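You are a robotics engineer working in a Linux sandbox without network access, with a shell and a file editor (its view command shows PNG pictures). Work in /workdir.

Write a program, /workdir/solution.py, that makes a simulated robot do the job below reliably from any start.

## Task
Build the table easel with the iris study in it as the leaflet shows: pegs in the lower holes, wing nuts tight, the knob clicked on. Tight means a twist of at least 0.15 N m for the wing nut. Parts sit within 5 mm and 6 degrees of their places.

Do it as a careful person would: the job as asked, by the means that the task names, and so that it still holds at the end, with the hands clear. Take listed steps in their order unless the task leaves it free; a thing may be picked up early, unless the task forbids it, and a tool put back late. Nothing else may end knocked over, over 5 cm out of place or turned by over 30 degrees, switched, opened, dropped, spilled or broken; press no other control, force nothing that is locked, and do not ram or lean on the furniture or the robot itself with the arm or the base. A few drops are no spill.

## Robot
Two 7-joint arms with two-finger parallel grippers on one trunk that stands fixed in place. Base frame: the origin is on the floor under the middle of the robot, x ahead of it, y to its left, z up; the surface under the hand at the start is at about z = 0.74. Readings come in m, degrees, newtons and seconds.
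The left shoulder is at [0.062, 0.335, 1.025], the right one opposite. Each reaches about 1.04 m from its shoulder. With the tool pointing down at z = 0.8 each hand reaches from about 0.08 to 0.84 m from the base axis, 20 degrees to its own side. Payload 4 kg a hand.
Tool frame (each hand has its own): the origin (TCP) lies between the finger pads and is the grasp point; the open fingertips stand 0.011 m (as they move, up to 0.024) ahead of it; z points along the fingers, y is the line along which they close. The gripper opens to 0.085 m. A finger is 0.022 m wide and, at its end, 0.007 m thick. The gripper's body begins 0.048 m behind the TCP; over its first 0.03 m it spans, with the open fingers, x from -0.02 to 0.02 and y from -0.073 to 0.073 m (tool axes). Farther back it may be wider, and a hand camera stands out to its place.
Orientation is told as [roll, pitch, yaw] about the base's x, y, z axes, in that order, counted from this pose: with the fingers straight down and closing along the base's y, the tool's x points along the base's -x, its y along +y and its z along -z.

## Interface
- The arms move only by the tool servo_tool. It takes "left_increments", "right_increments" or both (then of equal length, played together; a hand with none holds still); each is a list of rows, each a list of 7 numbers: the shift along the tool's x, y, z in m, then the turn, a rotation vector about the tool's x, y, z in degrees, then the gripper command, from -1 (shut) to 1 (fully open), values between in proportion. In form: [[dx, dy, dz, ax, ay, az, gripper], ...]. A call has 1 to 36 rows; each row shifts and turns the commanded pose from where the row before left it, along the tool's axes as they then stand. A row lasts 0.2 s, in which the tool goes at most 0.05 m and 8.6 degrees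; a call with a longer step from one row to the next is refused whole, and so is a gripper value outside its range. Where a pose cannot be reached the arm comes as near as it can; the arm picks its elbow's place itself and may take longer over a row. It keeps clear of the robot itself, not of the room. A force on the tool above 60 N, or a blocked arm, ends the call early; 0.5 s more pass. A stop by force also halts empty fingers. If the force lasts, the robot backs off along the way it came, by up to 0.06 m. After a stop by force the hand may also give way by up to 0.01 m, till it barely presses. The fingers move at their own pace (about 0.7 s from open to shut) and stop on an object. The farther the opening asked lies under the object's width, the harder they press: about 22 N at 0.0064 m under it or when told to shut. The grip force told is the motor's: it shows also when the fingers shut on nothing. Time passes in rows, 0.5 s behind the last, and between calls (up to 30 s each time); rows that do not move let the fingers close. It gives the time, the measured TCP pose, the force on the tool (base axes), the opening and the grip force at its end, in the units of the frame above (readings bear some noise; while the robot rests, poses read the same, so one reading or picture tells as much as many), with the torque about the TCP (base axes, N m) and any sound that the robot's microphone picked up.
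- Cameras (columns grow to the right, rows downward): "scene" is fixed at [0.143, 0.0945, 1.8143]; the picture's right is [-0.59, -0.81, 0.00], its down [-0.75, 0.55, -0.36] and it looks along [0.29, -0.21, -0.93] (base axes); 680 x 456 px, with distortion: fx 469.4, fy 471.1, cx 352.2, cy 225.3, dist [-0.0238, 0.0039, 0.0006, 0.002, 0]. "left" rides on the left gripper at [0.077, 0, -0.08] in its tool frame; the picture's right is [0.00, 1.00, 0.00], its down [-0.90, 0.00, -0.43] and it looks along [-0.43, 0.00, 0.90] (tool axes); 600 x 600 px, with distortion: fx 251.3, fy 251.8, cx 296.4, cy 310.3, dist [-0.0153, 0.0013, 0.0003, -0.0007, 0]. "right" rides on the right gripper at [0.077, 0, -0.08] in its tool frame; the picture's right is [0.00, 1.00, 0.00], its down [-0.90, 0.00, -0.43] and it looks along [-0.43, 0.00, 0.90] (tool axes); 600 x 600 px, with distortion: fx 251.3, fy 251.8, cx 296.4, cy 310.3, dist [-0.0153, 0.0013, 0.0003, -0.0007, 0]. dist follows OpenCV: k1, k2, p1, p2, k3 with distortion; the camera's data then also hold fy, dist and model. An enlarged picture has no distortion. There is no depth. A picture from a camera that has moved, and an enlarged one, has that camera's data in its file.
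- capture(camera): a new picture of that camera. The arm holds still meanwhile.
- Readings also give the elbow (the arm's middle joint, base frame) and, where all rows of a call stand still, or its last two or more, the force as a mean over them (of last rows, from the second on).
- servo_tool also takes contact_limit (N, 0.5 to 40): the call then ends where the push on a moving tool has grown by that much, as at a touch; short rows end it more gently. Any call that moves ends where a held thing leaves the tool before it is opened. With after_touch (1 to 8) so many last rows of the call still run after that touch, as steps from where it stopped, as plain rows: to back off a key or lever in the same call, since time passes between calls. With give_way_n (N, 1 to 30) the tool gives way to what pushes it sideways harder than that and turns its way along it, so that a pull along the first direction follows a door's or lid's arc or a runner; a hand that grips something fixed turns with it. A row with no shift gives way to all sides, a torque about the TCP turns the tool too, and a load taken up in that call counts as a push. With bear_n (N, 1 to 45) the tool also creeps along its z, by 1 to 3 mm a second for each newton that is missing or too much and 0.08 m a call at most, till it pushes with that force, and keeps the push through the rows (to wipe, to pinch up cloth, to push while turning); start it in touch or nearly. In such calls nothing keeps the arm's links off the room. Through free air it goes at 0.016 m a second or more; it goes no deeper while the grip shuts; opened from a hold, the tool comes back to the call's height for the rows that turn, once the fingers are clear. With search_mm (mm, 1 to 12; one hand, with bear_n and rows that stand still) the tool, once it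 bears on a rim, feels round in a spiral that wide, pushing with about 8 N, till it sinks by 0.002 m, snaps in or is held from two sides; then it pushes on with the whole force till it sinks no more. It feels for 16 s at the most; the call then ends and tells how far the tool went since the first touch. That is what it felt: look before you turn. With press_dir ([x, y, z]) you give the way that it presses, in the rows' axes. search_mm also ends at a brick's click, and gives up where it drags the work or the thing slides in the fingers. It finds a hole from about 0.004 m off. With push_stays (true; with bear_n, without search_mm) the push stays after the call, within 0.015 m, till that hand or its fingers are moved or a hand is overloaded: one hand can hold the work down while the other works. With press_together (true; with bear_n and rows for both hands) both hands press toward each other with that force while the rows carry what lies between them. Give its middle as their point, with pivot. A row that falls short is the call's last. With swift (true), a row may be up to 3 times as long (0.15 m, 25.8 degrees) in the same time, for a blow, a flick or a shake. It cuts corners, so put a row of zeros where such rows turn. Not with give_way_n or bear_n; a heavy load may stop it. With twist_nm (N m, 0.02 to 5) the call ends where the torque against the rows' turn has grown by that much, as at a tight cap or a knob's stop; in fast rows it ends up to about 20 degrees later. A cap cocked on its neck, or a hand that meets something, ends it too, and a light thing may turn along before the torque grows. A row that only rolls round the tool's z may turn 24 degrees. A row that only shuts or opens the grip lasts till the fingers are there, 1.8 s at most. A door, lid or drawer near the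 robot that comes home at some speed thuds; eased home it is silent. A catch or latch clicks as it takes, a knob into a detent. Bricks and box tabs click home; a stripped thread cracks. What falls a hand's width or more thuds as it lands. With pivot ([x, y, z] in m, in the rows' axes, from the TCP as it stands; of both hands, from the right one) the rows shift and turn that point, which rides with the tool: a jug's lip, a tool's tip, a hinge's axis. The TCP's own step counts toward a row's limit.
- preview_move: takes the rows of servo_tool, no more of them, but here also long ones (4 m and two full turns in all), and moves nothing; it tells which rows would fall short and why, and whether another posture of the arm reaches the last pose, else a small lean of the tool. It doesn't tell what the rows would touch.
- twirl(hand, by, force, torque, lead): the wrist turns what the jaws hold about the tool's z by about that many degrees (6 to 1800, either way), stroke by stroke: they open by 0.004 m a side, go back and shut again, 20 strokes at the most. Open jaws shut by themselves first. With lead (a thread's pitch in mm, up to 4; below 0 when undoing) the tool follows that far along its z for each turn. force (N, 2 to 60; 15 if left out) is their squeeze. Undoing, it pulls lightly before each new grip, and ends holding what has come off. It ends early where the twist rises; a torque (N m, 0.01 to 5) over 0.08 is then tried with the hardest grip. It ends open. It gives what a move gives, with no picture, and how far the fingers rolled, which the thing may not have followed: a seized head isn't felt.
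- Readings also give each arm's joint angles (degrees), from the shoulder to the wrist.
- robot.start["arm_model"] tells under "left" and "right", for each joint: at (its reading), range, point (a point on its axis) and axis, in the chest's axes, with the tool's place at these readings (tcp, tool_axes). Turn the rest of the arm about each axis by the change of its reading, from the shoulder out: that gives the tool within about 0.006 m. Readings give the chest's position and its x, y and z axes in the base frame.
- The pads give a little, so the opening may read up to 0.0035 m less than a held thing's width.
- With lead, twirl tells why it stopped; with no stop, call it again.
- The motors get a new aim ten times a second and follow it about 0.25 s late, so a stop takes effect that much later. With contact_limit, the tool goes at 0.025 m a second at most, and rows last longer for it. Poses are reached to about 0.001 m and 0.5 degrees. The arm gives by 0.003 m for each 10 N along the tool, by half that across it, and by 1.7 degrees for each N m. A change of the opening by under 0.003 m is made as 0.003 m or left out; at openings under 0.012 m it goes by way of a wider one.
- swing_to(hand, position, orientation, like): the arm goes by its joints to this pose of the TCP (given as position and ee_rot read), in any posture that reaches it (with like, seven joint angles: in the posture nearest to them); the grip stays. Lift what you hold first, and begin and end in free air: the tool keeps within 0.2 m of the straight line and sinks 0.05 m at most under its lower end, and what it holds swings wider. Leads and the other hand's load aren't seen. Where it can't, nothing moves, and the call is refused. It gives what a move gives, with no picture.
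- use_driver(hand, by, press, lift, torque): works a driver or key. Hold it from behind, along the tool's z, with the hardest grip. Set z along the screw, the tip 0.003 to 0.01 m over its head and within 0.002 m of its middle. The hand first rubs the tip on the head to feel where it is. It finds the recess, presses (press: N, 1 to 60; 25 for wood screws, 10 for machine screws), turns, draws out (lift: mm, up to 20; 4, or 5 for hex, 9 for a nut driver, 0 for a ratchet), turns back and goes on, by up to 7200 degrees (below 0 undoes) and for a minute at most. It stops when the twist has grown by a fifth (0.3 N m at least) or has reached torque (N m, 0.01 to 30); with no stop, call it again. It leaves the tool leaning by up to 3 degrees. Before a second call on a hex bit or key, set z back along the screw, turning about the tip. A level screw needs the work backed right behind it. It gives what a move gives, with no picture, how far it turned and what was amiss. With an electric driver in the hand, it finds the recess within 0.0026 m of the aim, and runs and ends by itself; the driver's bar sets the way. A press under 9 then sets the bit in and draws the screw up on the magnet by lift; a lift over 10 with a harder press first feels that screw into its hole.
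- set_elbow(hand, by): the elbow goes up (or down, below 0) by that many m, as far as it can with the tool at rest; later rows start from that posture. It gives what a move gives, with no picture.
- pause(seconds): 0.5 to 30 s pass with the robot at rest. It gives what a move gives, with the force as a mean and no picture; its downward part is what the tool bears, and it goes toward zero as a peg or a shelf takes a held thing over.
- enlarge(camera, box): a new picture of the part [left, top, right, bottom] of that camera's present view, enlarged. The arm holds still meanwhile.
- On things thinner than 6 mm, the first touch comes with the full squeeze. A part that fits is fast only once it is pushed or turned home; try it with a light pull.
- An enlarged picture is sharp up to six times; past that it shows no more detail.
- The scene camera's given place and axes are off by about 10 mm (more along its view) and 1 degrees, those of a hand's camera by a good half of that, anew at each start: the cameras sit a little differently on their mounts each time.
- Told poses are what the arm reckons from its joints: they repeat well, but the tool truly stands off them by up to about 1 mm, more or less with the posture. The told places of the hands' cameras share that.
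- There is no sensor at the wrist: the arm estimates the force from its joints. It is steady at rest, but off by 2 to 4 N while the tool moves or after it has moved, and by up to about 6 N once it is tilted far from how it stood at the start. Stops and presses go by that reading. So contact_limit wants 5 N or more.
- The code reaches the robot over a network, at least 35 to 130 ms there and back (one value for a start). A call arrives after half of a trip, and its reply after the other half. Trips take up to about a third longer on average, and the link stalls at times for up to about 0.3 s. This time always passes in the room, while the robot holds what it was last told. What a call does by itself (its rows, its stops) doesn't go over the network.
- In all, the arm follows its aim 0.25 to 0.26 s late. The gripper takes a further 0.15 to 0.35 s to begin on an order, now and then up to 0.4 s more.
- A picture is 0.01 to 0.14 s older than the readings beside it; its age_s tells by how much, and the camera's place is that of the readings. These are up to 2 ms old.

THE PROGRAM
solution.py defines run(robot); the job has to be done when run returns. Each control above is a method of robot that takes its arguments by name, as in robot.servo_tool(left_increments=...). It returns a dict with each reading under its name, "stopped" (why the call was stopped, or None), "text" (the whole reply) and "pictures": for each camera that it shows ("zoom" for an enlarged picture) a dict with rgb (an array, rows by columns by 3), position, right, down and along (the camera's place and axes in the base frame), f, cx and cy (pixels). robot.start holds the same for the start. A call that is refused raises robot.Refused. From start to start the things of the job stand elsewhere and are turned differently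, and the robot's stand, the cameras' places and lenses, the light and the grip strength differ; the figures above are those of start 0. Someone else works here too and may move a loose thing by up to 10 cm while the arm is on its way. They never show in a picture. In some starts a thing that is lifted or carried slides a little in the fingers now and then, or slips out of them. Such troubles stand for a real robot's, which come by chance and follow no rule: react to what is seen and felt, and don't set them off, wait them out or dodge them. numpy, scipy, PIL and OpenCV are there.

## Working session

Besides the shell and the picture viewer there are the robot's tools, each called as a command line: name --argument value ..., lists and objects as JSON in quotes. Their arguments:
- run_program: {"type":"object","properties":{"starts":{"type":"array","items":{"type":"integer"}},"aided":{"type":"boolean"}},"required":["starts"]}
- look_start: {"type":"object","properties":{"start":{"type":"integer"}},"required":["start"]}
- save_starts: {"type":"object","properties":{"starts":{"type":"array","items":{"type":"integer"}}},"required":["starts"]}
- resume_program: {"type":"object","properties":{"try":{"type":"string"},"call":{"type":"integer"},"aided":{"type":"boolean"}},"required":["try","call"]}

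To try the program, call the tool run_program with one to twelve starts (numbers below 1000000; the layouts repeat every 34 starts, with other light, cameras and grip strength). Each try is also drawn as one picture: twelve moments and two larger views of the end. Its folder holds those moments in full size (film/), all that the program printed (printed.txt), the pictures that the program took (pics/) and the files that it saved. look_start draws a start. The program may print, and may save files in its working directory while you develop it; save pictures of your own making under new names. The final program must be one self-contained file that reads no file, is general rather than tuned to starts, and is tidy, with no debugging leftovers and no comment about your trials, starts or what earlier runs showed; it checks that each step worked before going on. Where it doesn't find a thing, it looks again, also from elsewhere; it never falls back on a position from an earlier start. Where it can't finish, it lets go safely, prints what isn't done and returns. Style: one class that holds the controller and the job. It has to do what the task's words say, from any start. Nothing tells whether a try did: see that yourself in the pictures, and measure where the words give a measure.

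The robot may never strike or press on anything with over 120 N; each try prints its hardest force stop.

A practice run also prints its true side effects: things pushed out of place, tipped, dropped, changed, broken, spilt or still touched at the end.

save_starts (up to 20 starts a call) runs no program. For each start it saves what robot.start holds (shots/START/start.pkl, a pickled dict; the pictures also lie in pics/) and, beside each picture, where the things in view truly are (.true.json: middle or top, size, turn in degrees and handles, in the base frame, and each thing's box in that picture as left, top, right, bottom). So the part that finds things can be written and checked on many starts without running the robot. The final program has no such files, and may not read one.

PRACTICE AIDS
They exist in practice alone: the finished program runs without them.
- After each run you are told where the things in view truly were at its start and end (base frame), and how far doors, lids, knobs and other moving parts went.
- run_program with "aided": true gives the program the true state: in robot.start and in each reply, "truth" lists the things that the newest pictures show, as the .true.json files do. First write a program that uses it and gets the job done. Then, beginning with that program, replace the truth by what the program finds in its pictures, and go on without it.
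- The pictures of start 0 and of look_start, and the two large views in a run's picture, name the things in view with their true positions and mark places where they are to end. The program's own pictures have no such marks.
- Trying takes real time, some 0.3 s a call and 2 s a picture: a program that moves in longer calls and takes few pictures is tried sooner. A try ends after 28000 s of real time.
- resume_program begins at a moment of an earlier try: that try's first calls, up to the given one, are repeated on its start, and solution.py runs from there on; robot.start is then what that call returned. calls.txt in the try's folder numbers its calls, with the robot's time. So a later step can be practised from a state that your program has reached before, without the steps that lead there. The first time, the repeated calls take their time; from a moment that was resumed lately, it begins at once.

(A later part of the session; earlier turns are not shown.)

```bash
cd /workdir; cat src/r_survey.py; cat src/t_job.py
```

```text
    # ------------------------------------------------------------ surveying the room

    def resting_place(self, hand):
        """A pose and posture beside the trunk in which the arm hides little of the table from the scene camera."""
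        side, choices = np.sign(hand.arm.shoulder[1]), []
        watched = apply(inverse(self.scene.pose), plane_grid(self.middle, 0.45, 0.03))
        for angle in (15, 40, 65, 90):
            place = hand.arm.shoulder + apply(turn('z', side * angle), (0.33, 0, 0.09))
            poses = np.array([pose_from_reading(place, (0, 0, side * (angle + yaw))) for yaw in (-30, 10, 50, 90)])
            joints = postures(hand.arm, poses)
            cost = strain(hand.arm, joints) + np.abs(np.nan_to_num(joints) - self.joints(hand)).max(2) / 300
            for i, k in zip(*np.unravel_index(np.argsort(cost, None)[:4], cost.shape)):
                if np.isfinite(cost[i, k]):
                    mask = silhouette(self.scene, as_blockers(self.arm_boxes(hand, joints[i, k]), 0.0))
                    hides = np.nanmean(look_up(self.scene, mask, watched))
                    choices.append(Record(pose=poses[i], joints=joints[i, k],
                                          cost=cost[i, k] + 12 * hides + abs(angle - 30) / 150))
        return min(choices, key=lambda choice: choice.cost)

    def park(self, hand):
        if apart(self.tool(hand), hand.rest.pose)[0] > 0.02:
            self.travel(hand, hand.rest.pose, hand.rest.joints)

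    def bring(self, hand, pose, joints):
        """Takes a hand to a pose over the table, with the other one out of the way."""
        self.park(self.other(hand))
        self.travel(hand, pose, joints)

    def read_room(self, view):
        """Finds the table's edges and the leaflet in a view; tells whether they showed well."""
        corner, lengths = table_corner(view, self.middle, np.arange(-60, 91))
        spots = plane_grid(self.middle, 0.7, 0.01).reshape(-1, 3)
        local = apply(inverse(corner), spots)
        yaws = heading(corner[:3, 0]) - 90 + np.arange(-36, 37, 2.0)
        paper = tone_map(view, 'paper')
        board, score = best_places(view, (paper - np.nanpercentile(paper, 30)) / 0.25, board_outline(),
                                   spots[(local[:, 0] > 0.25) & (local[:, 1] < -0.1)], yaws, 1)[0]
        depth = apply(inverse(corner), board[:3, 3])[0] + 0.19
        self.table = Record(pose=corner, depth=depth)
        self.fixtures['leaflet'] = np.concatenate([placed(block(440, (-8, 30), (-10, 310))[None], board @ BOARD_LEAN)[0],
                                                   placed(block(440, (60, 260), (0, 100))[None], board)[0]])
        self.fixtures['wall'] = placed(block((0, 500), 3000, (-700, 1500))[None], corner @ shift(depth))[0]
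        return min(lengths[0] / 0.25, lengths[1] / 0.1, score / 0.5) > 0.88 ** (self.spent[0] - 1)

    def stuff(self, view, tone, without=None):
        """The map of a view that shows where there is such stuff, with the things that are known blanked out."""
        if tone not in view.maps:
            view.maps[tone] = foreground(view, tone, as_blockers(self.fixtures['leaflet'], -0.005), self.height)
        covered = silhouette(view, as_blockers(self.fixtures.get('rack', ()), -0.002))
        for part in self.parts:
            if part is not without and part.pose is not None:
                if view.maps.get(id(part), [None])[0] is not part.pose:
                    view.maps[id(part)] = part.pose, silhouette(view, [(part.sort.form.solids, part.pose, -0.001)])
                covered |= view.maps[id(part)][1]
        return np.where(covered, np.nan, view.maps[tone])

    def cues(self, view, sort, pose, without=None):
        """What a part in this pose can be told by in a view: each is a map of the view and the probes to try on it."""
        cues = [(self.stuff(view, sort.tone, without), outline_of(sort, pose))]
        return cues + [(violet(view), blossom_outline(pose))] if sort is KINDS['study'] else cues

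    def guesses(self, view, name, any_way):
        """Yields the poses in which the outline of a kind of part shows on the table in a view."""
        sort, points = KINDS[name], plane_grid(self.middle, 0.75, 0.003)
        for rest in sort.rests if any_way else sort.rests[:1]:
            rest = moved(rest, RACK_FLOOR * UP) if name == 'study' and rest[2, 2] > 0.9 else rest
            for pattern, (stuff, outline) in enumerate(self.cues(view, sort, rest)):
                tops = apply(inverse(view.pose), points + outline.points[:, :2, 2].max() * UP)
                spots = points[ndimage.binary_dilation(look_up(view, stuff, tops) > 0.4, iterations=4)]
                spots = spots[self.within(spots) > 0]
                pace = np.clip(np.degrees(0.007 / np.ptp(outline.points[..., :2], axis=(0, 1)).max()), 2, 15)
                yaws = np.arange(0, 360 if sort.small or pattern else 180, pace)
                for place, score in best_places(view, stuff, outline, spots, yaws, 6) if len(spots) else ():
                    if score > 0.35:
                        yield place @ rest
                        yield flipped(sort, place @ rest)

    def rated(self, name, pose, views, sag=0.0, without=None):
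        """A part fitted to the views from this pose on, with a mark up to 1 for how well it shows in the best two."""
        sort = KINDS[name]
        guess = Record(name=name, sort=sort, pose=pose)
        spread = (3, 3, sag, 0, 0, min(0.4 / np.ptp(sort.form.bounds, axis=1).max(), 12))
        rolls, propped = bool(name == 'nut' and abs(pose[2, 2]) < 0.2), is_propped(sort, pose)
        groups = [([guess], shift(*self.centre(guess)), spread)] + [([guess], pose, (0, 0, 0, 0, 0, 15))] * rolls
        if propped:
            groups = [([guess], pose @ shift(*sort.form.middle), (3, 3, 3, *0.2 / levers(sort.form)))]
        result = self.adjust(views, groups, 0.005, without=without)
        guess.pose, marks = result.poses[id(guess)], []
        for view, (count, share) in zip(views, result.support):
            cues = [stands_out(view, *cue) for cue in self.cues(view, sort, guess.pose, without)]
            contrast, sight = max(cues, key=np.prod)
            if count > 8 and sight > 0.45:
                marks.append(0.6 * share + 0.4 * contrast - 0.3 * max(0.8 - sight, 0))
        guess.mark, guess.sighted = float(np.mean(sorted(marks)[-2:] or [0])), bool(marks)
        guess.share, guess.score = result.share, result.score
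        guess.rolled = rolls and abs(guess.pose[2, 0]) > 0.15
        guess.pose = unrolled(guess.pose, pose) if rolls else guess.pose
        sight = self.centre(guess) - views[0].pose[:3, 3]
        guess.pose = moved(guess.pose, sight * (pose[2, 3] - guess.pose[2, 3]) / sight[2] * (not propped))
        return guess

    def likeliest(self, part, views, sag=0.0):
        """Of the ways in which a part may lie within its outline, the one that the views bear out best."""
        first = self.rated(part.name, part.pose, views, sag, part)
        for offset in np.array([(1, 0, 0), (0, 1, 0), (-1, 0, 0), (0, -1, 0)]) * 0.004 if first.share < 0.8 else ():
            other = self.rated(part.name, moved(part.pose, offset), views, sag, part)
            first = other if other.score > first.score + 2 + 0.1 * abs(first.score) else first
        guesses = [first] + [self.rated(part.name, pose, views, sag, part) for pose in lookalikes(part.sort, first.pose)[1:]]
        for guess in guesses:
            if part.name == 'study':
                guess.score = 10 * sum(painted(view, guess.pose) for view in views)
            elif part.name in ('upright', 'mast'):
                guess.score += 20 * sum((pinned if part.name == 'mast' else bored)(view, guess.pose) for view in views)
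            elif guess.pose[2, :3] @ part.sort.rests[0][2, :3] < -0.9:
                guess.score -= 0.2 * abs(guess.score)
            guess.expected = guess is first
        return max(guesses, key=lambda guess: guess.score + guess.expected * (3 + 0.1 * abs(guess.score)))

    def detect(self, view, views, least, any_way=False, sag=0.0):
        """Looks in a view for the parts that are missing, the large ones first, and takes those that the views bear out."""
        for small in (False, True):
            names = {part.name for part in self.missing() if part.sort.small == small}
            found = [self.rated(name, pose, [view], sag) for name in sorted(names) for pose in self.guesses(view, name, any_way)]
            found = [self.rated(guess.name, guess.pose, views, sag) for guess in found if guess.mark > least - 0.12]
            for guess, (name, place) in itertools.product(found, self.mirages):
                guess.mark -= 0.1 * (guess.name == name and np.linalg.norm(self.centre(guess) - place) < 0.008)
            for guess in sorted(found, key=lambda guess: -guess.mark):
                part = next((part for part in self.missing() if part.name == guess.name), None)
                hull = placed(guess.sort.form.hull, guess.pose)
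                met = [each for each in self.parts
                       if each.pose is not None and clearance(hull, hull_at(each.sort, each.pose))[0] < -0.003]
                if (part and guess.mark > least and clearance(hull, self.fixtures['leaflet'])[0] > -0.003
                        and all(any_way and each.sort.small > small and self.number(each) >= self.done for each in met)):
                    for each in met:
                        self.lose(each)
                    part.pose, part.last, part.rolled = guess.pose, None, guess.rolled
                    part.pose = self.likeliest(part, views, sag).pose
                    if part.name == 'study' and part.pose[2, 2] > 0.9:
                        self.fixtures['rack'] = placed(RACK[None], part.pose)[0]

    def find_room(self):
        """Looks till the table's edges and the leaflet show well, and returns the view that shows them."""
        for hand in (None, None, *self.hands):
            spot = hand and self.viewpoint([hand], self.middle, 0.5, (20, 40), self.obstacles(), slant_cost)
            if spot:
                self.bring(hand, spot.pose, spot.joints)
            view = self.picture(hand)
            if self.read_room(view):
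                return view
        raise Trouble('the table and the leaflet cannot be made out')

    def sight_in(self, overview, tiles, views):
        """Finds the parts and how the cameras sit on their mounts, each from the other, till the views agree."""
        for view in views:
            if sum(not part.sort.small for part in self.loose()) < 4:
                self.detect(view, [view], 0.7, sag=8)
        for _ in range(3):
            if sum(not part.sort.small for part in self.loose()) < 3:
                break
            self.calibrate(views + tiles, True)
            for part in self.loose():
                self.lose(part)
            self.fixtures.pop('rack', None)
            overview.pose = overview.told @ (overview.hand.mount if overview.hand else self.scene_mount)
            self.read_room(overview)
            for least, view in itertools.product((0.75, 0.65), tiles + views):
                self.detect(view, views + tiles, least)
            if self.calibrate(views + tiles, False) > 0.82 * 0.97 ** (self.spent[0] - 1):
                return
        self.scene_mount = np.eye(4)
        for hand in self.hands:
            hand.mount = np.eye(4)
        for part in self.loose():
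            self.lose(part)
        raise Trouble('the views of the parts do not agree')

    def survey(self):
        """Finds the table, the leaflet and the parts, and how the cameras sit on their mounts."""
        self.fixtures['unseen'] = placed(block((250, 1500), 3000, (0, 940))[None], np.eye(4))[0]
        for hand in self.hands:
            hand.rest = self.resting_place(hand)
        for hand in self.hands:
            self.park(hand)
        overview = self.find_room()
        self.fixtures['unseen'] = placed(block((250, 1500), 3000, (0, 880))[None], np.eye(4))[0]
        tiles = [self.picture(None, apply(self.table.pose @ shift(0.22, y), corners(block(480, 420, (0, 50)))))
                 for y in (-0.17, -0.42, -0.67)]
        views = []
        for hand in self.hands:
            out = (self.middle - hand.arm.shoulder) * (1, 1, 0)
            point = self.middle - unit(out) * max(np.linalg.norm(out) - 0.58, 0)
            views += self.look_around([hand], point, 0.33, ((0, 20), (0, 20), (40,)))
        self.sight_in(overview, tiles, views)
        self.search()
        del self.fixtures['unseen']

    def outlooks(self, near):
        """Yields views from one place after another, first of the table round a point and then of all the rest."""
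        for hand in self.hands:
            if apart(self.tool(hand), hand.rest.pose)[0] > 0.02:
                yield self.picture(hand)
        for hand in self.hands:
            self.park(hand)
        yield self.picture(None, near + corners(block(400, 400, (0, 50))))
        yield from self.look_around(self.hands, near, 0.3, ((0, 20), (20, 40)))
        points = apply(self.table.pose, [(x, y, 0) for x in (0.12, 0.36) for y in np.arange(-0.12, -1.0, -0.22)])
        points = sorted(points, key=lambda point: np.linalg.norm(point - near))
        for hand in self.hands:
            self.park(hand)
        for point in points:
            yield self.picture(None, point + corners(block(340, 340, (0, 50))))
        for point in points:
            yield from self.look_around(self.hands, point, 0.3)

    def climb(self, part, pose, views, tries=0):
        """A missing part's best fit to the views from this pose on, and from so many poses round it."""
        form = part.sort.form
        best = self.rated(part.name, self.likeliest(Record(name=part.name, sort=part.sort, pose=pose), views).pose, views)
        for start in range(tries):
            if best.share < 0.85:
                jolt = about(form.middle, nudge(self.random.normal(0, 0.004, 6) / (1, 1, 1, *levers(form))))
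                guess = self.rated(part.name, (pose if start % 3 else best.pose) @ jolt, views)
                best = max(best, guess, key=lambda guess: guess.score)
        return best

    def find_propped(self, part, views):
        """Finds a large part that may lie on others or lean against them: near its pose, or by stuff that is unexplained."""
        sort, poses, part.pose = part.sort, [part.pose], None
        stuffs = [np.where(self.within(on_plane(view, np.indices(view.size).T, self.height)) > 0.004,
                           self.stuff(view, sort.tone), np.nan) for view in views]
        poses += [covering(sort.form, views, stuffs, self.height, self.random) for _ in range(3)]
        guesses = [self.climb(part, pose, views, tries) for pose, tries in zip(poses, (120, 20, 20, 20)) if pose is not None]
        if guesses:
            pose = max(guesses, key=lambda guess: guess.score).pose
            propped, flat = (self.climb(part, each, views) for each in (pose, laid_flat(sort, pose, self.height)))
            best = flat if flat.share > propped.share - 0.05 else propped
            if best.score > 20 and best.share > (0.62 if best.mark > 0.62 else 0.75):
                part.pose, part.last = best.pose, None

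    def search(self):
        """Looks for the missing parts, in whatever way they may lie."""
        near = next((part.last for part in self.missing() if part.last is not None), self.middle)
        views = []
        for view in self.outlooks(np.array([*near[:2], self.height])) if self.missing() else ():
            views = [view, *views[:3]]
            fallen = [part for part in self.missing() if not part.sort.small and 'unseen' not in self.fixtures]
            self.detect(view, views, 0.72 if len(views) < 4 else 0.66, any_way=True)
            for part in fallen:
                if (view.hand and len(views) == 4 if part.pose is None
                        else part.name != 'study' and self.rated(part.name, part.pose, views, without=part).share < 0.8):
                    self.find_propped(part, views)
            if not self.missing():
                break
        for part in self.missing():
            part.last, self.mirages = None, []
        self.ghosts = []

    def verify(self, view, parts, least):
        """Makes sure that a view shows the loose parts that it should, and measures those seen from close by."""
        for part in parts:
            guess = self.rated(part.name, part.pose, [view], without=part)
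            if guess.sighted and guess.mark < least:
                self.lose(part)
            elif view.hand and (guess.mark > 0.65 or not guess.sighted and guess.share > 0.7):
                part.pose = guess.pose
        gone = next((part for part in parts if part.pose is None), None)
        if gone:
            raise Trouble(f'the {gone.name} is not where it was')

    def look_over(self, hand, part):
        """Measures a lying part and its neighbours from close by; tells whether it lies the way it was thought to."""
        view = self.picture(hand, apply(part.pose, corners(part.sort.form.bounds + (-0.025, 0.025))))
        near = [each for each in self.loose() if each is not part and each.name != 'study'
                and clearance(hull_at(each.sort, each.pose)[None], hull_at(part.sort, part.pose))[0] < 0.04]
        guess = self.likeliest(part, [view])
        if (guess.mark if guess.sighted else guess.share) < 0.5:
            self.disbelieve(part)
            raise Trouble(f'the {part.name} is not where it was')
        expected, part.pose, part.rolled = guess.expected and guess.rolled <= part.rolled, guess.pose, guess.rolled
        self.verify(view, near, 0.35)
        return expected

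    def glance(self):
        """Makes sure with the scene camera that nobody has moved a loose part."""
        parts = self.loose()
        points = np.concatenate([apply(part.pose, corners(part.sort.form.bounds)) for part in parts])
        self.verify(self.picture(None, points), parts, 0.3)

    # ------------------------------------------------------------ the job

    def advance(self):
        """Does the next thing that brings the easel on."""
        part = next((part for part in self.built()[::-1] if not part.fast), None)
        if part:
            self.unsure = part
            {'nut': self.tighten, 'knob': self.click_on, 'peg': self.push_home}[part.name](part)
            self.unsure = None
            return
        name = LEAFLET[self.done].name
        if any(part.last is not None for part in self.missing()) or all(part.name != name for part in self.loose()):
            self.search()
        if all(part.name != name for part in self.loose()):
            self.spent[self.done] += PATIENCE // 4
            self.unsure = self.done and next(part for part in self.missing() if part.name == name)
            for part in self.loose():
                self.lose(part)
            raise Trouble(f'the {name} is not to be found')
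        if self.site is None:
            self.choose_site()
            return
        move = self.plan()
        if move.tool is None:
            self.shove(move)
            return
        (self.hand_over if move.giving else self.pick)(move)
        if move.step and self.done:
            self.clicked, self.unsure = False, move.part
            self.seat(move)
            self.unsure = None
        else:
            self.lay(move.hand, move.goal, move.tool, move.place, move.lean)
            if move.step:
                self.enter(move.part)
                self.site = move.part.pose
        move.part.shunned = []

    def back_off(self):
        """Draws the hands out of where they are, and lays what they hold back where it came from."""
        for hand in sorted(self.hands, key=lambda hand: hand.load is not None):
            way, hand.escape = hand.escape, []
            if way and hand.load is None and self.reading(hand, 'gripper_force') > 1:
                self.set_jaws(hand, self.reading(hand, 'opening') + FINGER_ROOM)
            if not all(self.push(hand, pose) < 0.012 for pose in way) and hand.load is not None:
                part = hand.load
                self.let_go(hand, -LIFT * hand.aim[:3, 2])
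                self.lose(part)
            if hand.load is not None:
                self.lay(hand, hand.origin.pose, hand.origin.grasp, hand.origin.joints)

    def set_down(self, hand):
        """Lowers what a hand still holds till it touches, and lets go of it there."""
        if hand.load is not None:
            self.push(hand, moved(hand.aim, (self.height - hand.aim[2, 3]) * UP))
            self.let_go(hand, LIFT * UP)

    def relocate(self, views):
        """Finds the easel in the views, wherever near its site it has been shoved; tells how well it shows."""
        spots = plane_grid(self.site[:3, 3], 0.12, 0.003).reshape(-1, 3)
        yaws, starts = heading(self.site[:3, 0]) + np.arange(-36, 37, 1.5), []
        for view, (part, step) in itertools.product(views, zip(self.built()[:3], LEAFLET)):
            stuff = foreground(view, part.sort.tone, (), self.height)
            places = best_places(view, stuff, outline_of(part.sort, step.seat), spots, yaws, 2)
            starts += [inverse(self.site) @ place for place, _ in places]
        self.level()
        return self.refit(views, self.built(), self.site, (4, 4, 1, 0, 0, 3), starts, 0.006).share

    def review(self):
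        """Looks at the easel from two sides, to tell whether its last part has left it or the next has fallen in."""
        height = max(self.centre(part)[2] for part in self.built())
        views = self.look_around(self.hands, np.array([*self.site[:2, 3], (height + self.height) / 2]), 0.3, [(20, 40)] * 2)
        last, doubted, self.unsure = self.built()[-1], self.unsure, None
        for peg in self.parts[PEGS] if self.done > RAIL else ():
            peg.fast = False
        if not views:
            return
        checked = last.fast and (last is doubted or not last.sort.small and self.number(doubted) >= self.done)
        if self.relocate(views) < 0.5 and self.done == 1:
            self.strike_off(last)
            self.site = None
            return
        if self.done > 1 and checked and not self.is_seated(views):
            self.strike_off(last)
            doubted = last
        if self.done < len(LEAFLET) and doubted.pose is None and doubted.name == LEAFLET[self.done].name:
            self.look_in_seat(doubted, views)

    def look_in_seat(self, part, views):
        """Looks for a missing part in its seat, where it counts as built in, and then askew near it."""
        step, nut = LEAFLET[self.done], part.name == 'nut'
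        part.pose = seat = self.target(step) @ step.seat
        result = self.refit(views, [part], seat, PLAY[step.name], [turn('z', a) for a in range(15, 180, 15) if nut], 0.003)
        if (result.count > 20 and result.share > (0.3 if nut and part.last is None else 0.65)
                and np.linalg.norm((part.pose - seat)[:2, 3]) < 0.005):
            part.last = None
            self.enter(part)
        elif part.sort.small:
            part.pose = None
        else:
            part.pose = seat
            self.find_propped(part, views)

    def is_finished(self):
        return self.done == len(LEAFLET) and all(part.fast for part in self.parts)

    def build(self):
        """Builds the easel; after a trouble it backs off, looks again and goes on, as long as its patience lasts."""
        tasks = [self.survey]
        while (tasks or not self.is_finished()) and max(self.spent) < PATIENCE:
            task = tasks.pop(0) if tasks else self.advance
            self.spent[self.done] += 1
            try:
                task()
            except Exception as trouble:
                print(f'With {self.done} parts in place: {trouble}.')
                tasks = [self.back_off] + [self.survey] * ('unseen' in self.fixtures) + [self.review] * bool(self.unsure)

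    def finish(self):
        """Lets go of everything, clears the hands away and tells what is not done."""
        for hand, task in itertools.product(self.hands, (lambda _: self.back_off(), self.set_down, self.park)):
            try:
                task(hand)
            except Exception as trouble:
                print(f'While clearing away: {trouble}.')
        undone = [part.name for number, part in enumerate(self.parts) if number >= self.done or not part.fast]
        print('Not done: ' + ', '.join(undone) + '.' if undone else 'The easel is built.')


def run(robot):
    builder = EaselBuilder(robot)
    builder.build()
    builder.finish()
```

```bash
cd /workdir; cat src/n_move.py src/p_look.py; grep -n "def unrolled" -A14 src/*.py
```

```text
    # ------------------------------------------------------------ moving the arms

    def call(self, control, **arguments):
        try:
            reply = getattr(self.robot, control)(**arguments)
        except self.robot.Refused as refusal:
            raise Trouble(f'{control} was refused: {refusal}')
        if 'left_position' in reply:
            self.reply = reply
        self.clicked |= bool(re.search('heard:.*(snap|click)', reply['text']))
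        return reply

    def reading(self, hand, name):
        return np.array(self.reply[f'{hand.name}_{name}'], float)

    def tool(self, hand):
        return pose_from_reading(self.reading(hand, 'position'), self.reading(hand, 'ee_rot'))

    def joints(self, hand):
        return self.reading(hand, 'joint angles')

    def other(self, hand):
        return self.hands[hand is self.hands[0]]

    def follow(self, hand, poses, **options):
        """Leads the tool through the poses, a row for each; tells why it stopped early, if it did."""
        rows, way = [], [hand.aim]
        for pose in poses:
            for station in straight(way[-1], pose, 0.049, 8.5):
                change = inverse(way[-1]) @ station
                step, spin = change[:3, 3].round(4), np.degrees(rotation_vector(change[:3, :3])).round(2)
                rows.append([*step.tolist(), *spin.tolist(), 2 * hand.opening / WIDE_OPEN - 1])
                way.append(way[-1] @ nudge([*step, *np.radians(spin)]))
        stopped = None
        for first in range(0, len(rows), 36):
            reply = self.call('servo_tool', **{f'{hand.name}_increments': rows[first:first + 36]}, **options)
            stopped = reply['stopped']
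            if not stopped and 'out of reach' in reply['text'] and apart(self.tool(hand), way[first:first + 37][-1])[0] > 0.01:
                stopped = OUT_OF_REACH
            if stopped:
                break
        tool, hand.aim = self.tool(hand), way[-1]
        if stopped:
            fine = [between(a, b, share) for a, b in zip(way, way[1:]) for share in np.linspace(0, 1, 21)]
            hand.aim = min(fine, key=lambda pose: np.abs(pose - tool).sum())
        distance, angle = apart(hand.aim, tool)
        length = sum(np.linalg.norm(row[:3]) + np.linalg.norm(row[3:6]) * MM for row in rows)
        hand.doubt += 0.01 + (length / 0.15) ** 2 + bool(stopped)
        if (distance > 0.003 or angle > 2) and np.linalg.norm(self.reading(hand, 'force')) < 5:
            hand.aim, hand.doubt = tool, 1.0
        elif not options and not stopped and length > 0.0025 and distance < 0.003:
            hand.doubt /= 1 + hand.doubt
            hand.aim = between(hand.aim, tool, hand.doubt)
        self.feel_load(hand)
        return stopped

    def feel_load(self, hand):
        """Makes sure that the fingers still hold what they took."""
        part, opening = hand.load, self.reading(hand, 'opening')
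        if part is None:
            return
        part.pose = self.tool(hand) @ hand.hold
        if opening < hand.width - 0.004:
            if opening > 0.001:
                opening = self.call('pause', seconds=1.0)[f'{hand.name}_opening']
            if opening > 0.001:
                hand.width = float(opening)
                raise Trouble(f'the {part.name} has tipped in the fingers')
            hand.load = None
            self.lose(part)
            raise Trouble(f'the {part.name} slipped out of the fingers')

    def go(self, hand, pose, pace=0.04, **options):
        return self.follow(hand, straight(hand.aim, pose, pace), **options)

    def push(self, hand, pose):
        """Moves gently toward a pose till something is firmly in the way; tells how far short the tool stays."""
        left = np.inf
        for _ in range(5):
            stopped = self.go(hand, pose, 0.005, contact_limit=TOUCH)
            before, left = left, apart(self.tool(hand), pose)[0]
            if not stopped or left < 0.0025 or before - left < 0.001:
                break
        return left

    def twist(self, hand, rows, **options):
        """Rolls the tool about its z and works the jaws; each row is an angle and an opening. Tells how far it got."""
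        increments = [[0, 0, 0, 0, 0, float(angle), 2 * opening / WIDE_OPEN - 1] for angle, opening in rows]
        stopped = self.call('servo_tool', **{f'{hand.name}_increments': increments}, **options)['stopped']
        angle = sum(angle for angle, _ in rows)
        if stopped:
            angle = (heading((inverse(hand.aim) @ self.tool(hand))[:3, 0]) + 90) % 360 - 90
        hand.aim, hand.opening = self.tool(hand) if stopped else hand.aim @ turn('z', angle), rows[-1][1]
        return angle, stopped

    def set_jaws(self, hand, opening):
        hand.opening = float(np.clip(opening, 0, WIDE_OPEN))
        self.follow(hand, [hand.aim])

    def swing(self, hand, pose, joints, splits=3):
        """Goes by the joints; a way that bows far from the straight line, or is refused, is split in halves."""
        start = self.joints(hand)
        tools = forward(hand.arm, np.linspace(start, joints, 13))[0]
        way = tools[:, :3, 3]
        line = np.linspace(way[0], way[-1], 40)
        bow = np.linalg.norm(way[:, None] - line, axis=2).min(1).max()
        reply = None
        if not splits or bow < 0.1 and way[:, 2].min() > line[:, 2].min() - 0.03:
            try:
                reply = self.call('swing_to', hand=hand.name, position=pose[:3, 3].tolist(), orientation=angles_of(pose),
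                                  like=joints.tolist())
            except Trouble:
                if splits < 2:
                    raise
        if reply is None:
            middle = (start + joints) / 2
            self.swing(hand, forward(hand.arm, middle)[0], middle, splits - 1)
            self.swing(hand, pose, joints, splits - 1)
            return
        hand.aim, hand.doubt = self.tool(hand), 3.0
        self.feel_load(hand)
        if reply['stopped']:
            raise self.mishap(hand, tools, reply['stopped'])

    def arm_boxes(self, hand, joints=None):
        joints = self.joints(hand) if joints is None else joints
        return np.concatenate([placed(hand_boxes(hand.opening), forward(hand.arm, joints)[0])[0],
                               link_boxes(hand.arm, joints)[0]])

    def is_free(self, hand, stations, fixed, room=0.02):
        """Whether the arm and its load keep clear from posture to posture; what is near at an end is left by and by."""
        path = np.concatenate([np.linspace(a, b, 2 * len(by_joints(hand.arm, a, b)) + 1)
                               for a, b in zip(stations, stations[1:])])
        tools = forward(hand.arm, path)[0]
        links, gaps = link_boxes(hand.arm, path), []
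        movers = placed(hand_boxes(hand.opening if hand.load is None else hand.width), tools)
        if hand.load is not None:
            load = placed(hand.load.sort.form.hull, tools @ hand.hold)
            gaps.append([clearance(a[None], b, 0.03)[0] for a, b in zip(load, links)])
            movers = np.concatenate([movers, load], 1)
        for boxes in (links[:, 1:], movers):
            near = np.minimum(clearance(fixed[:, None], boxes[0]), clearance(fixed[:, None], boxes[-1])) < room / 2
            gaps += [clearance(boxes, group, 0.03) for group in (fixed[~near], *fixed[near, None])]
        gaps = np.array([*gaps, lowest(movers) - self.height])
        gone = np.cumsum(np.append(0, np.abs(np.diff(movers[:, :, 3], axis=0)).max((1, 2))))
        ends = np.minimum(gaps[:, [0, -1]], room / 2) - 0.002
        needed = np.minimum(ends[:, :1] + 4 * room * gone, ends[:, 1:] + 4 * room * (gone[-1] - gone))
        return bool((gaps >= np.minimum(needed, room)).all())

    def raised(self, hand, joints, by):
        """A posture near this one with the tool higher, and drawn in where the arm is too short."""
        start = forward(hand.arm, joints)[0]
        end = moved(start, by * UP)
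        wrist = end[:3, 3] - end[:3, 2] * hand.arm.lengths[2] - hand.arm.shoulder
        spare = np.sqrt(max(0.71 ** 2 - wrist[2] ** 2, 0)) - np.hypot(*wrist[:2])
        path = track(hand.arm, joints, straight(start, moved(end, min(spare, 0) * unit(wrist * (1, 1, 0)))))
        return joints if path is None else path[-1]

    def detours(self, hand, start, end):
        """Postures to go by, the shortest ways first."""
        yield []
        rises = (0, 0.06, 0.13, 0.21, 0.3)
        before, after = ([self.raised(hand, joints, by) if by else joints for by in rises] for joints in (start, end))
        for i, k in sorted(itertools.product(range(5), repeat=2), key=sum)[1:]:
            yield [before[i]] * (i > 0) + [after[k]] * (k > 0)
        for _ in range(120):
            a, b = before[self.random.integers(5)], after[self.random.integers(5)]
            middle = a + (b - a) * self.random.uniform(0, 1, 7) + self.random.normal(0, 20, 7)
            middle[1] -= self.random.uniform(0, 25)
            yield [a, np.clip(middle, hand.arm.range[:, 0] + 12, hand.arm.range[:, 1] - 12), b]

    def travel(self, hand, pose, joints):
        """Takes the tool through free air to a pose, in about this posture; where the arm strays, plans anew from there."""
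        fixed = np.concatenate([self.obstacles(hand.load), self.arm_boxes(self.other(hand))])
        for attempt in range(4):
            start = self.joints(hand)
            ways = (vias for room in (0.02, 0.008) for vias in self.detours(hand, start, joints)
                    if self.is_free(hand, [start, *vias, joints], fixed, room))
            vias = next(ways, None)
            if vias is None:
                break
            queue, now = [], start
            for number, (a, b) in enumerate(zip([start, *vias], [*vias, joints])):
                tools = list(forward(hand.arm, by_joints(hand.arm, a, b))[0])
                tools[-1] = pose if number == len(vias) else tools[-1]
                path = None if attempt else track(hand.arm, now, tools)
                if path is not None and np.abs(path[-1] - b).max() < 35 and path[:, 5].min() * path[:, 5].max() > 0:
                    queue, now = queue + tools + tools[-1:], path[-1]
                    continue
                if not self.run_through(hand, queue, OUT_OF_REACH) or not self.is_free(hand, [self.joints(hand), b], fixed, 0.008):
                    queue = []
                    break
                self.swing(hand, tools[-1], b)
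                queue, now = [], self.joints(hand)
            self.run_through(hand, queue, OUT_OF_REACH)
            distance, angle = apart(self.tool(hand), pose)
            if distance < 0.005 and angle < 3 and (attempt > 1 or np.abs(self.joints(hand) - joints).max() < 50):
                return
        raise Trouble(f'the {hand.name} arm finds no free way')

    def run_through(self, hand, poses, excuse=None):
        """Leads the tool through the poses; any stop but the one excused is a trouble. Tells whether it got through."""
        way = [hand.aim, *poses]
        stopped = self.follow(hand, poses) if poses else None
        if stopped and stopped != excuse:
            raise self.mishap(hand, way, stopped)
        return not stopped

    def mishap(self, hand, way, stopped):
        """The trouble of an arm that was stopped on its way: it is to draw back, and the easel is to be looked at."""
        distances = [sum(np.multiply(apart(self.tool(hand), pose), (1, 0.003))) for pose in way]
        behind = [pose for pose, distance in zip(way[:np.argmin(distances)], distances) if distance > 0.04]
        hand.escape = hand.escape or [way[0], *behind][-1:]
        self.unsure = self.unsure or self.done and self.parts[0]
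        return Trouble(f'the {hand.name} arm was stopped: {stopped}')

    # ------------------------------------------------------------ measuring in pictures

    def picture(self, hand, points=None, margin=12):
        """A new view from a hand's camera (from the scene camera for no hand), enlarged round the points."""
        lens = hand.lens if hand else self.scene
        mount = hand.mount if hand else self.scene_mount
        lens.pose = (self.tool(hand) @ hand.camera if hand else lens.told) @ mount
        size = lens.size
        if points is not None:
            uv = np.clip(project(lens, points), 0, size - 1)
            share = float(np.clip(((np.ptp(uv, axis=0) + 2 * margin) / size).max(), 1 / 5, 1))
        if points is None or share > 0.9:
            view = make_view(self.call('capture', camera=lens.camera)['pictures'][lens.camera], lens.camera)
        else:
            low = np.clip((uv.min(0) + uv.max(0) - share * size) / 2, 0, size * (1 - share))
            box = np.concatenate([low, low + share * size]).astype(int).tolist()
            view = make_view(self.call('enlarge', camera=lens.camera, box=box)['pictures']['zoom'], lens.camera)
        view.hand, view.pose = hand, view.told @ mount
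        if hand:
            hand.pictures += 1
            hand.camera = between(hand.camera, inverse(self.tool(hand)) @ view.told, 1 / hand.pictures)
            view.tool = view.told @ inverse(hand.camera)
        view.blockers = [(CHEST[None], np.eye(4), 0.0)]
        for each in self.hands:
            boxes = hand_boxes(float(self.reading(each, 'opening')))
            view.blockers += ([(boxes[:9], self.tool(each), 0.0)] if each is hand
                              else as_blockers(self.arm_boxes(each), -0.008))
        return view

    def adjust(self, views, groups, reach, cover=None, without=None):
        """Fits groups of parts to the views; each group is (parts, pivot, spreads in mm and degrees).

        The result tells the new poses, and for each part how many samples were in sight and matched.
        reach is how far off, in metres, the parts may appear at first. Where the easel is among the
        parts, it also tells how the other views lie to the first.
        """
        parts = list({id(part): part for members, _, _ in groups for part in members}.values())
        astray = len(views) - 1 if self.done and any(part is self.parts[0] for part in parts) else 0
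        spreads = np.array([spread for _, _, spread in groups] + [CAMERA_PLAY] * astray) * ([MM] * 3 + [np.pi / 180] * 3)
        free, starts = spreads > 0, [view.pose for view in views]
        pivots = [(pivot, inverse(pivot)) for _, pivot, _ in groups]
        poses, eyes = {}, list(starts)

        def arrange(numbers):
            sixes = np.zeros(spreads.shape)
            sixes[free] = numbers
            poses.update({id(part): part.pose for part in parts})
            for (members, _, _), (pivot, back), six in list(zip(groups, pivots, sixes))[::-1]:
                motion = pivot @ nudge(six) @ back
                poses.update({id(part): motion @ poses[id(part)] for part in members})
            eyes[1:1 + astray] = [start @ nudge(six) for start, six in zip(starts[1:], sixes[len(groups):])]
            return [(part, view, eye, part.sort.form, poses[id(part)]) for view, eye in zip(views, eyes) for part in parts]

        def others(part, _):
            return [(each.sort.form.solids, poses.get(id(each), each.pose), -0.0004) for each in self.parts
                    if each is not part and each is not without and each.pose is not None
                    and np.linalg.norm(each.pose[:3, 3] - part.pose[:3, 3]) < 0.35]

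        near = np.median([np.linalg.norm(self.centre(part) - starts[0][:3, 3]) for part in parts])
        widest = float(np.clip(reach * views[0].f / near, 3, 30))
        prior, count = np.diag(spreads[free] ** 2), free[:len(groups)].sum()
        prior[:count, :count] += 0 if cover is None else cover
        result = fit(arrange, prior, [r for r in (widest, widest / 2, widest / 4) if r > 3] + [3, 2], others)
        sights = arrange(result.numbers)
        for view, start in zip(views, starts):
            view.pose = start
        result.poses, result.eyes = {key: rigid(pose) for key, pose in poses.items()}, list(zip(views, eyes))
        result.score, result.cover = result.count * (result.share - 0.4), result.cover[:count, :count]
        result.seen = {id(part): (0, 0.0) for part in parts}
        for (part, *_), (count, share) in zip(sights, result.support):
            before = result.seen[id(part)]
            result.seen[id(part)] = (before[0] + count, (before[0] * before[1] + count * share) / max(before[0] + count, 1))
        return result

    def accept(self, result):
        """Takes over the poses that a fit has found."""
        for part in self.parts:
            part.pose = result.poses.get(id(part), part.pose)
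        for view, eye in result.eyes:
            view.pose = eye
        if self.done:
            self.site = self.parts[0].pose

    def refit(self, views, parts, pivot, spread, starts, reach):
        """Fits a rigid group of parts from where it is thought to be and from other starts, and keeps what fits best."""
        homes, best = [part.pose for part in parts], None
        for start in [np.eye(4), *starts]:
            for part, home in zip(parts, homes):
                part.pose = pivot @ start @ inverse(pivot) @ home
            result = self.adjust(views, [(parts, pivot @ start, spread)], reach)
            if best is None or result.score > best.score + 3 + 0.1 * abs(best.score):
                best = result
        self.accept(best)
        return best

    def find_easel(self, view, point):
        """Fits the easel to a view; it may have been shoved a little, or turned about a point."""
        for far in (1, 2, 3):
            starts = [start for side in (-far, far)
                      for start in (shift(x=0.005 * side), shift(y=0.005 * side), turn('z', 3.3 * side))]
            result = self.refit([view], self.built(), frame(self.site[:3, :3], point), (3, 3, 1, 0, 0, 2), starts, 0.005)
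            if result.count <= 40 or result.share > 0.65:
                return
        if result.share < 0.4:
            raise Trouble('the easel is not where it was')
src/a_geom.py:90:def unrolled(pose, like):
src/a_geom.py-91-    """The pose, turned about its own z to be nearest to the other."""
src/a_geom.py-92-    return pose @ turn('z', heading((inverse(pose) @ like)[:3, 0]))
src/a_geom.py-93-
src/a_geom.py-94-
src/a_geom.py-95-FINGERS_DOWN = np.diag([-1.0, 1.0, -1.0])
src/a_geom.py-96-
src/a_geom.py-97-
src/a_geom.py-98-def pose_from_reading(position, angles):
src/a_geom.py-99-    return frame(Rotation.from_euler('xyz', angles, degrees=True).as_matrix() @ FINGERS_DOWN, position)
src/a_geom.py-100-
src/a_geom.py-101-
src/a_geom.py-102-def angles_of(pose):
src/a_geom.py-103-    m = pose[:3, :3] @ FINGERS_DOWN
src/a_geom.py-104-    pitch = np.arctan2(-m[2, 0], np.hypot(m[0, 0], m[1, 0]))
```

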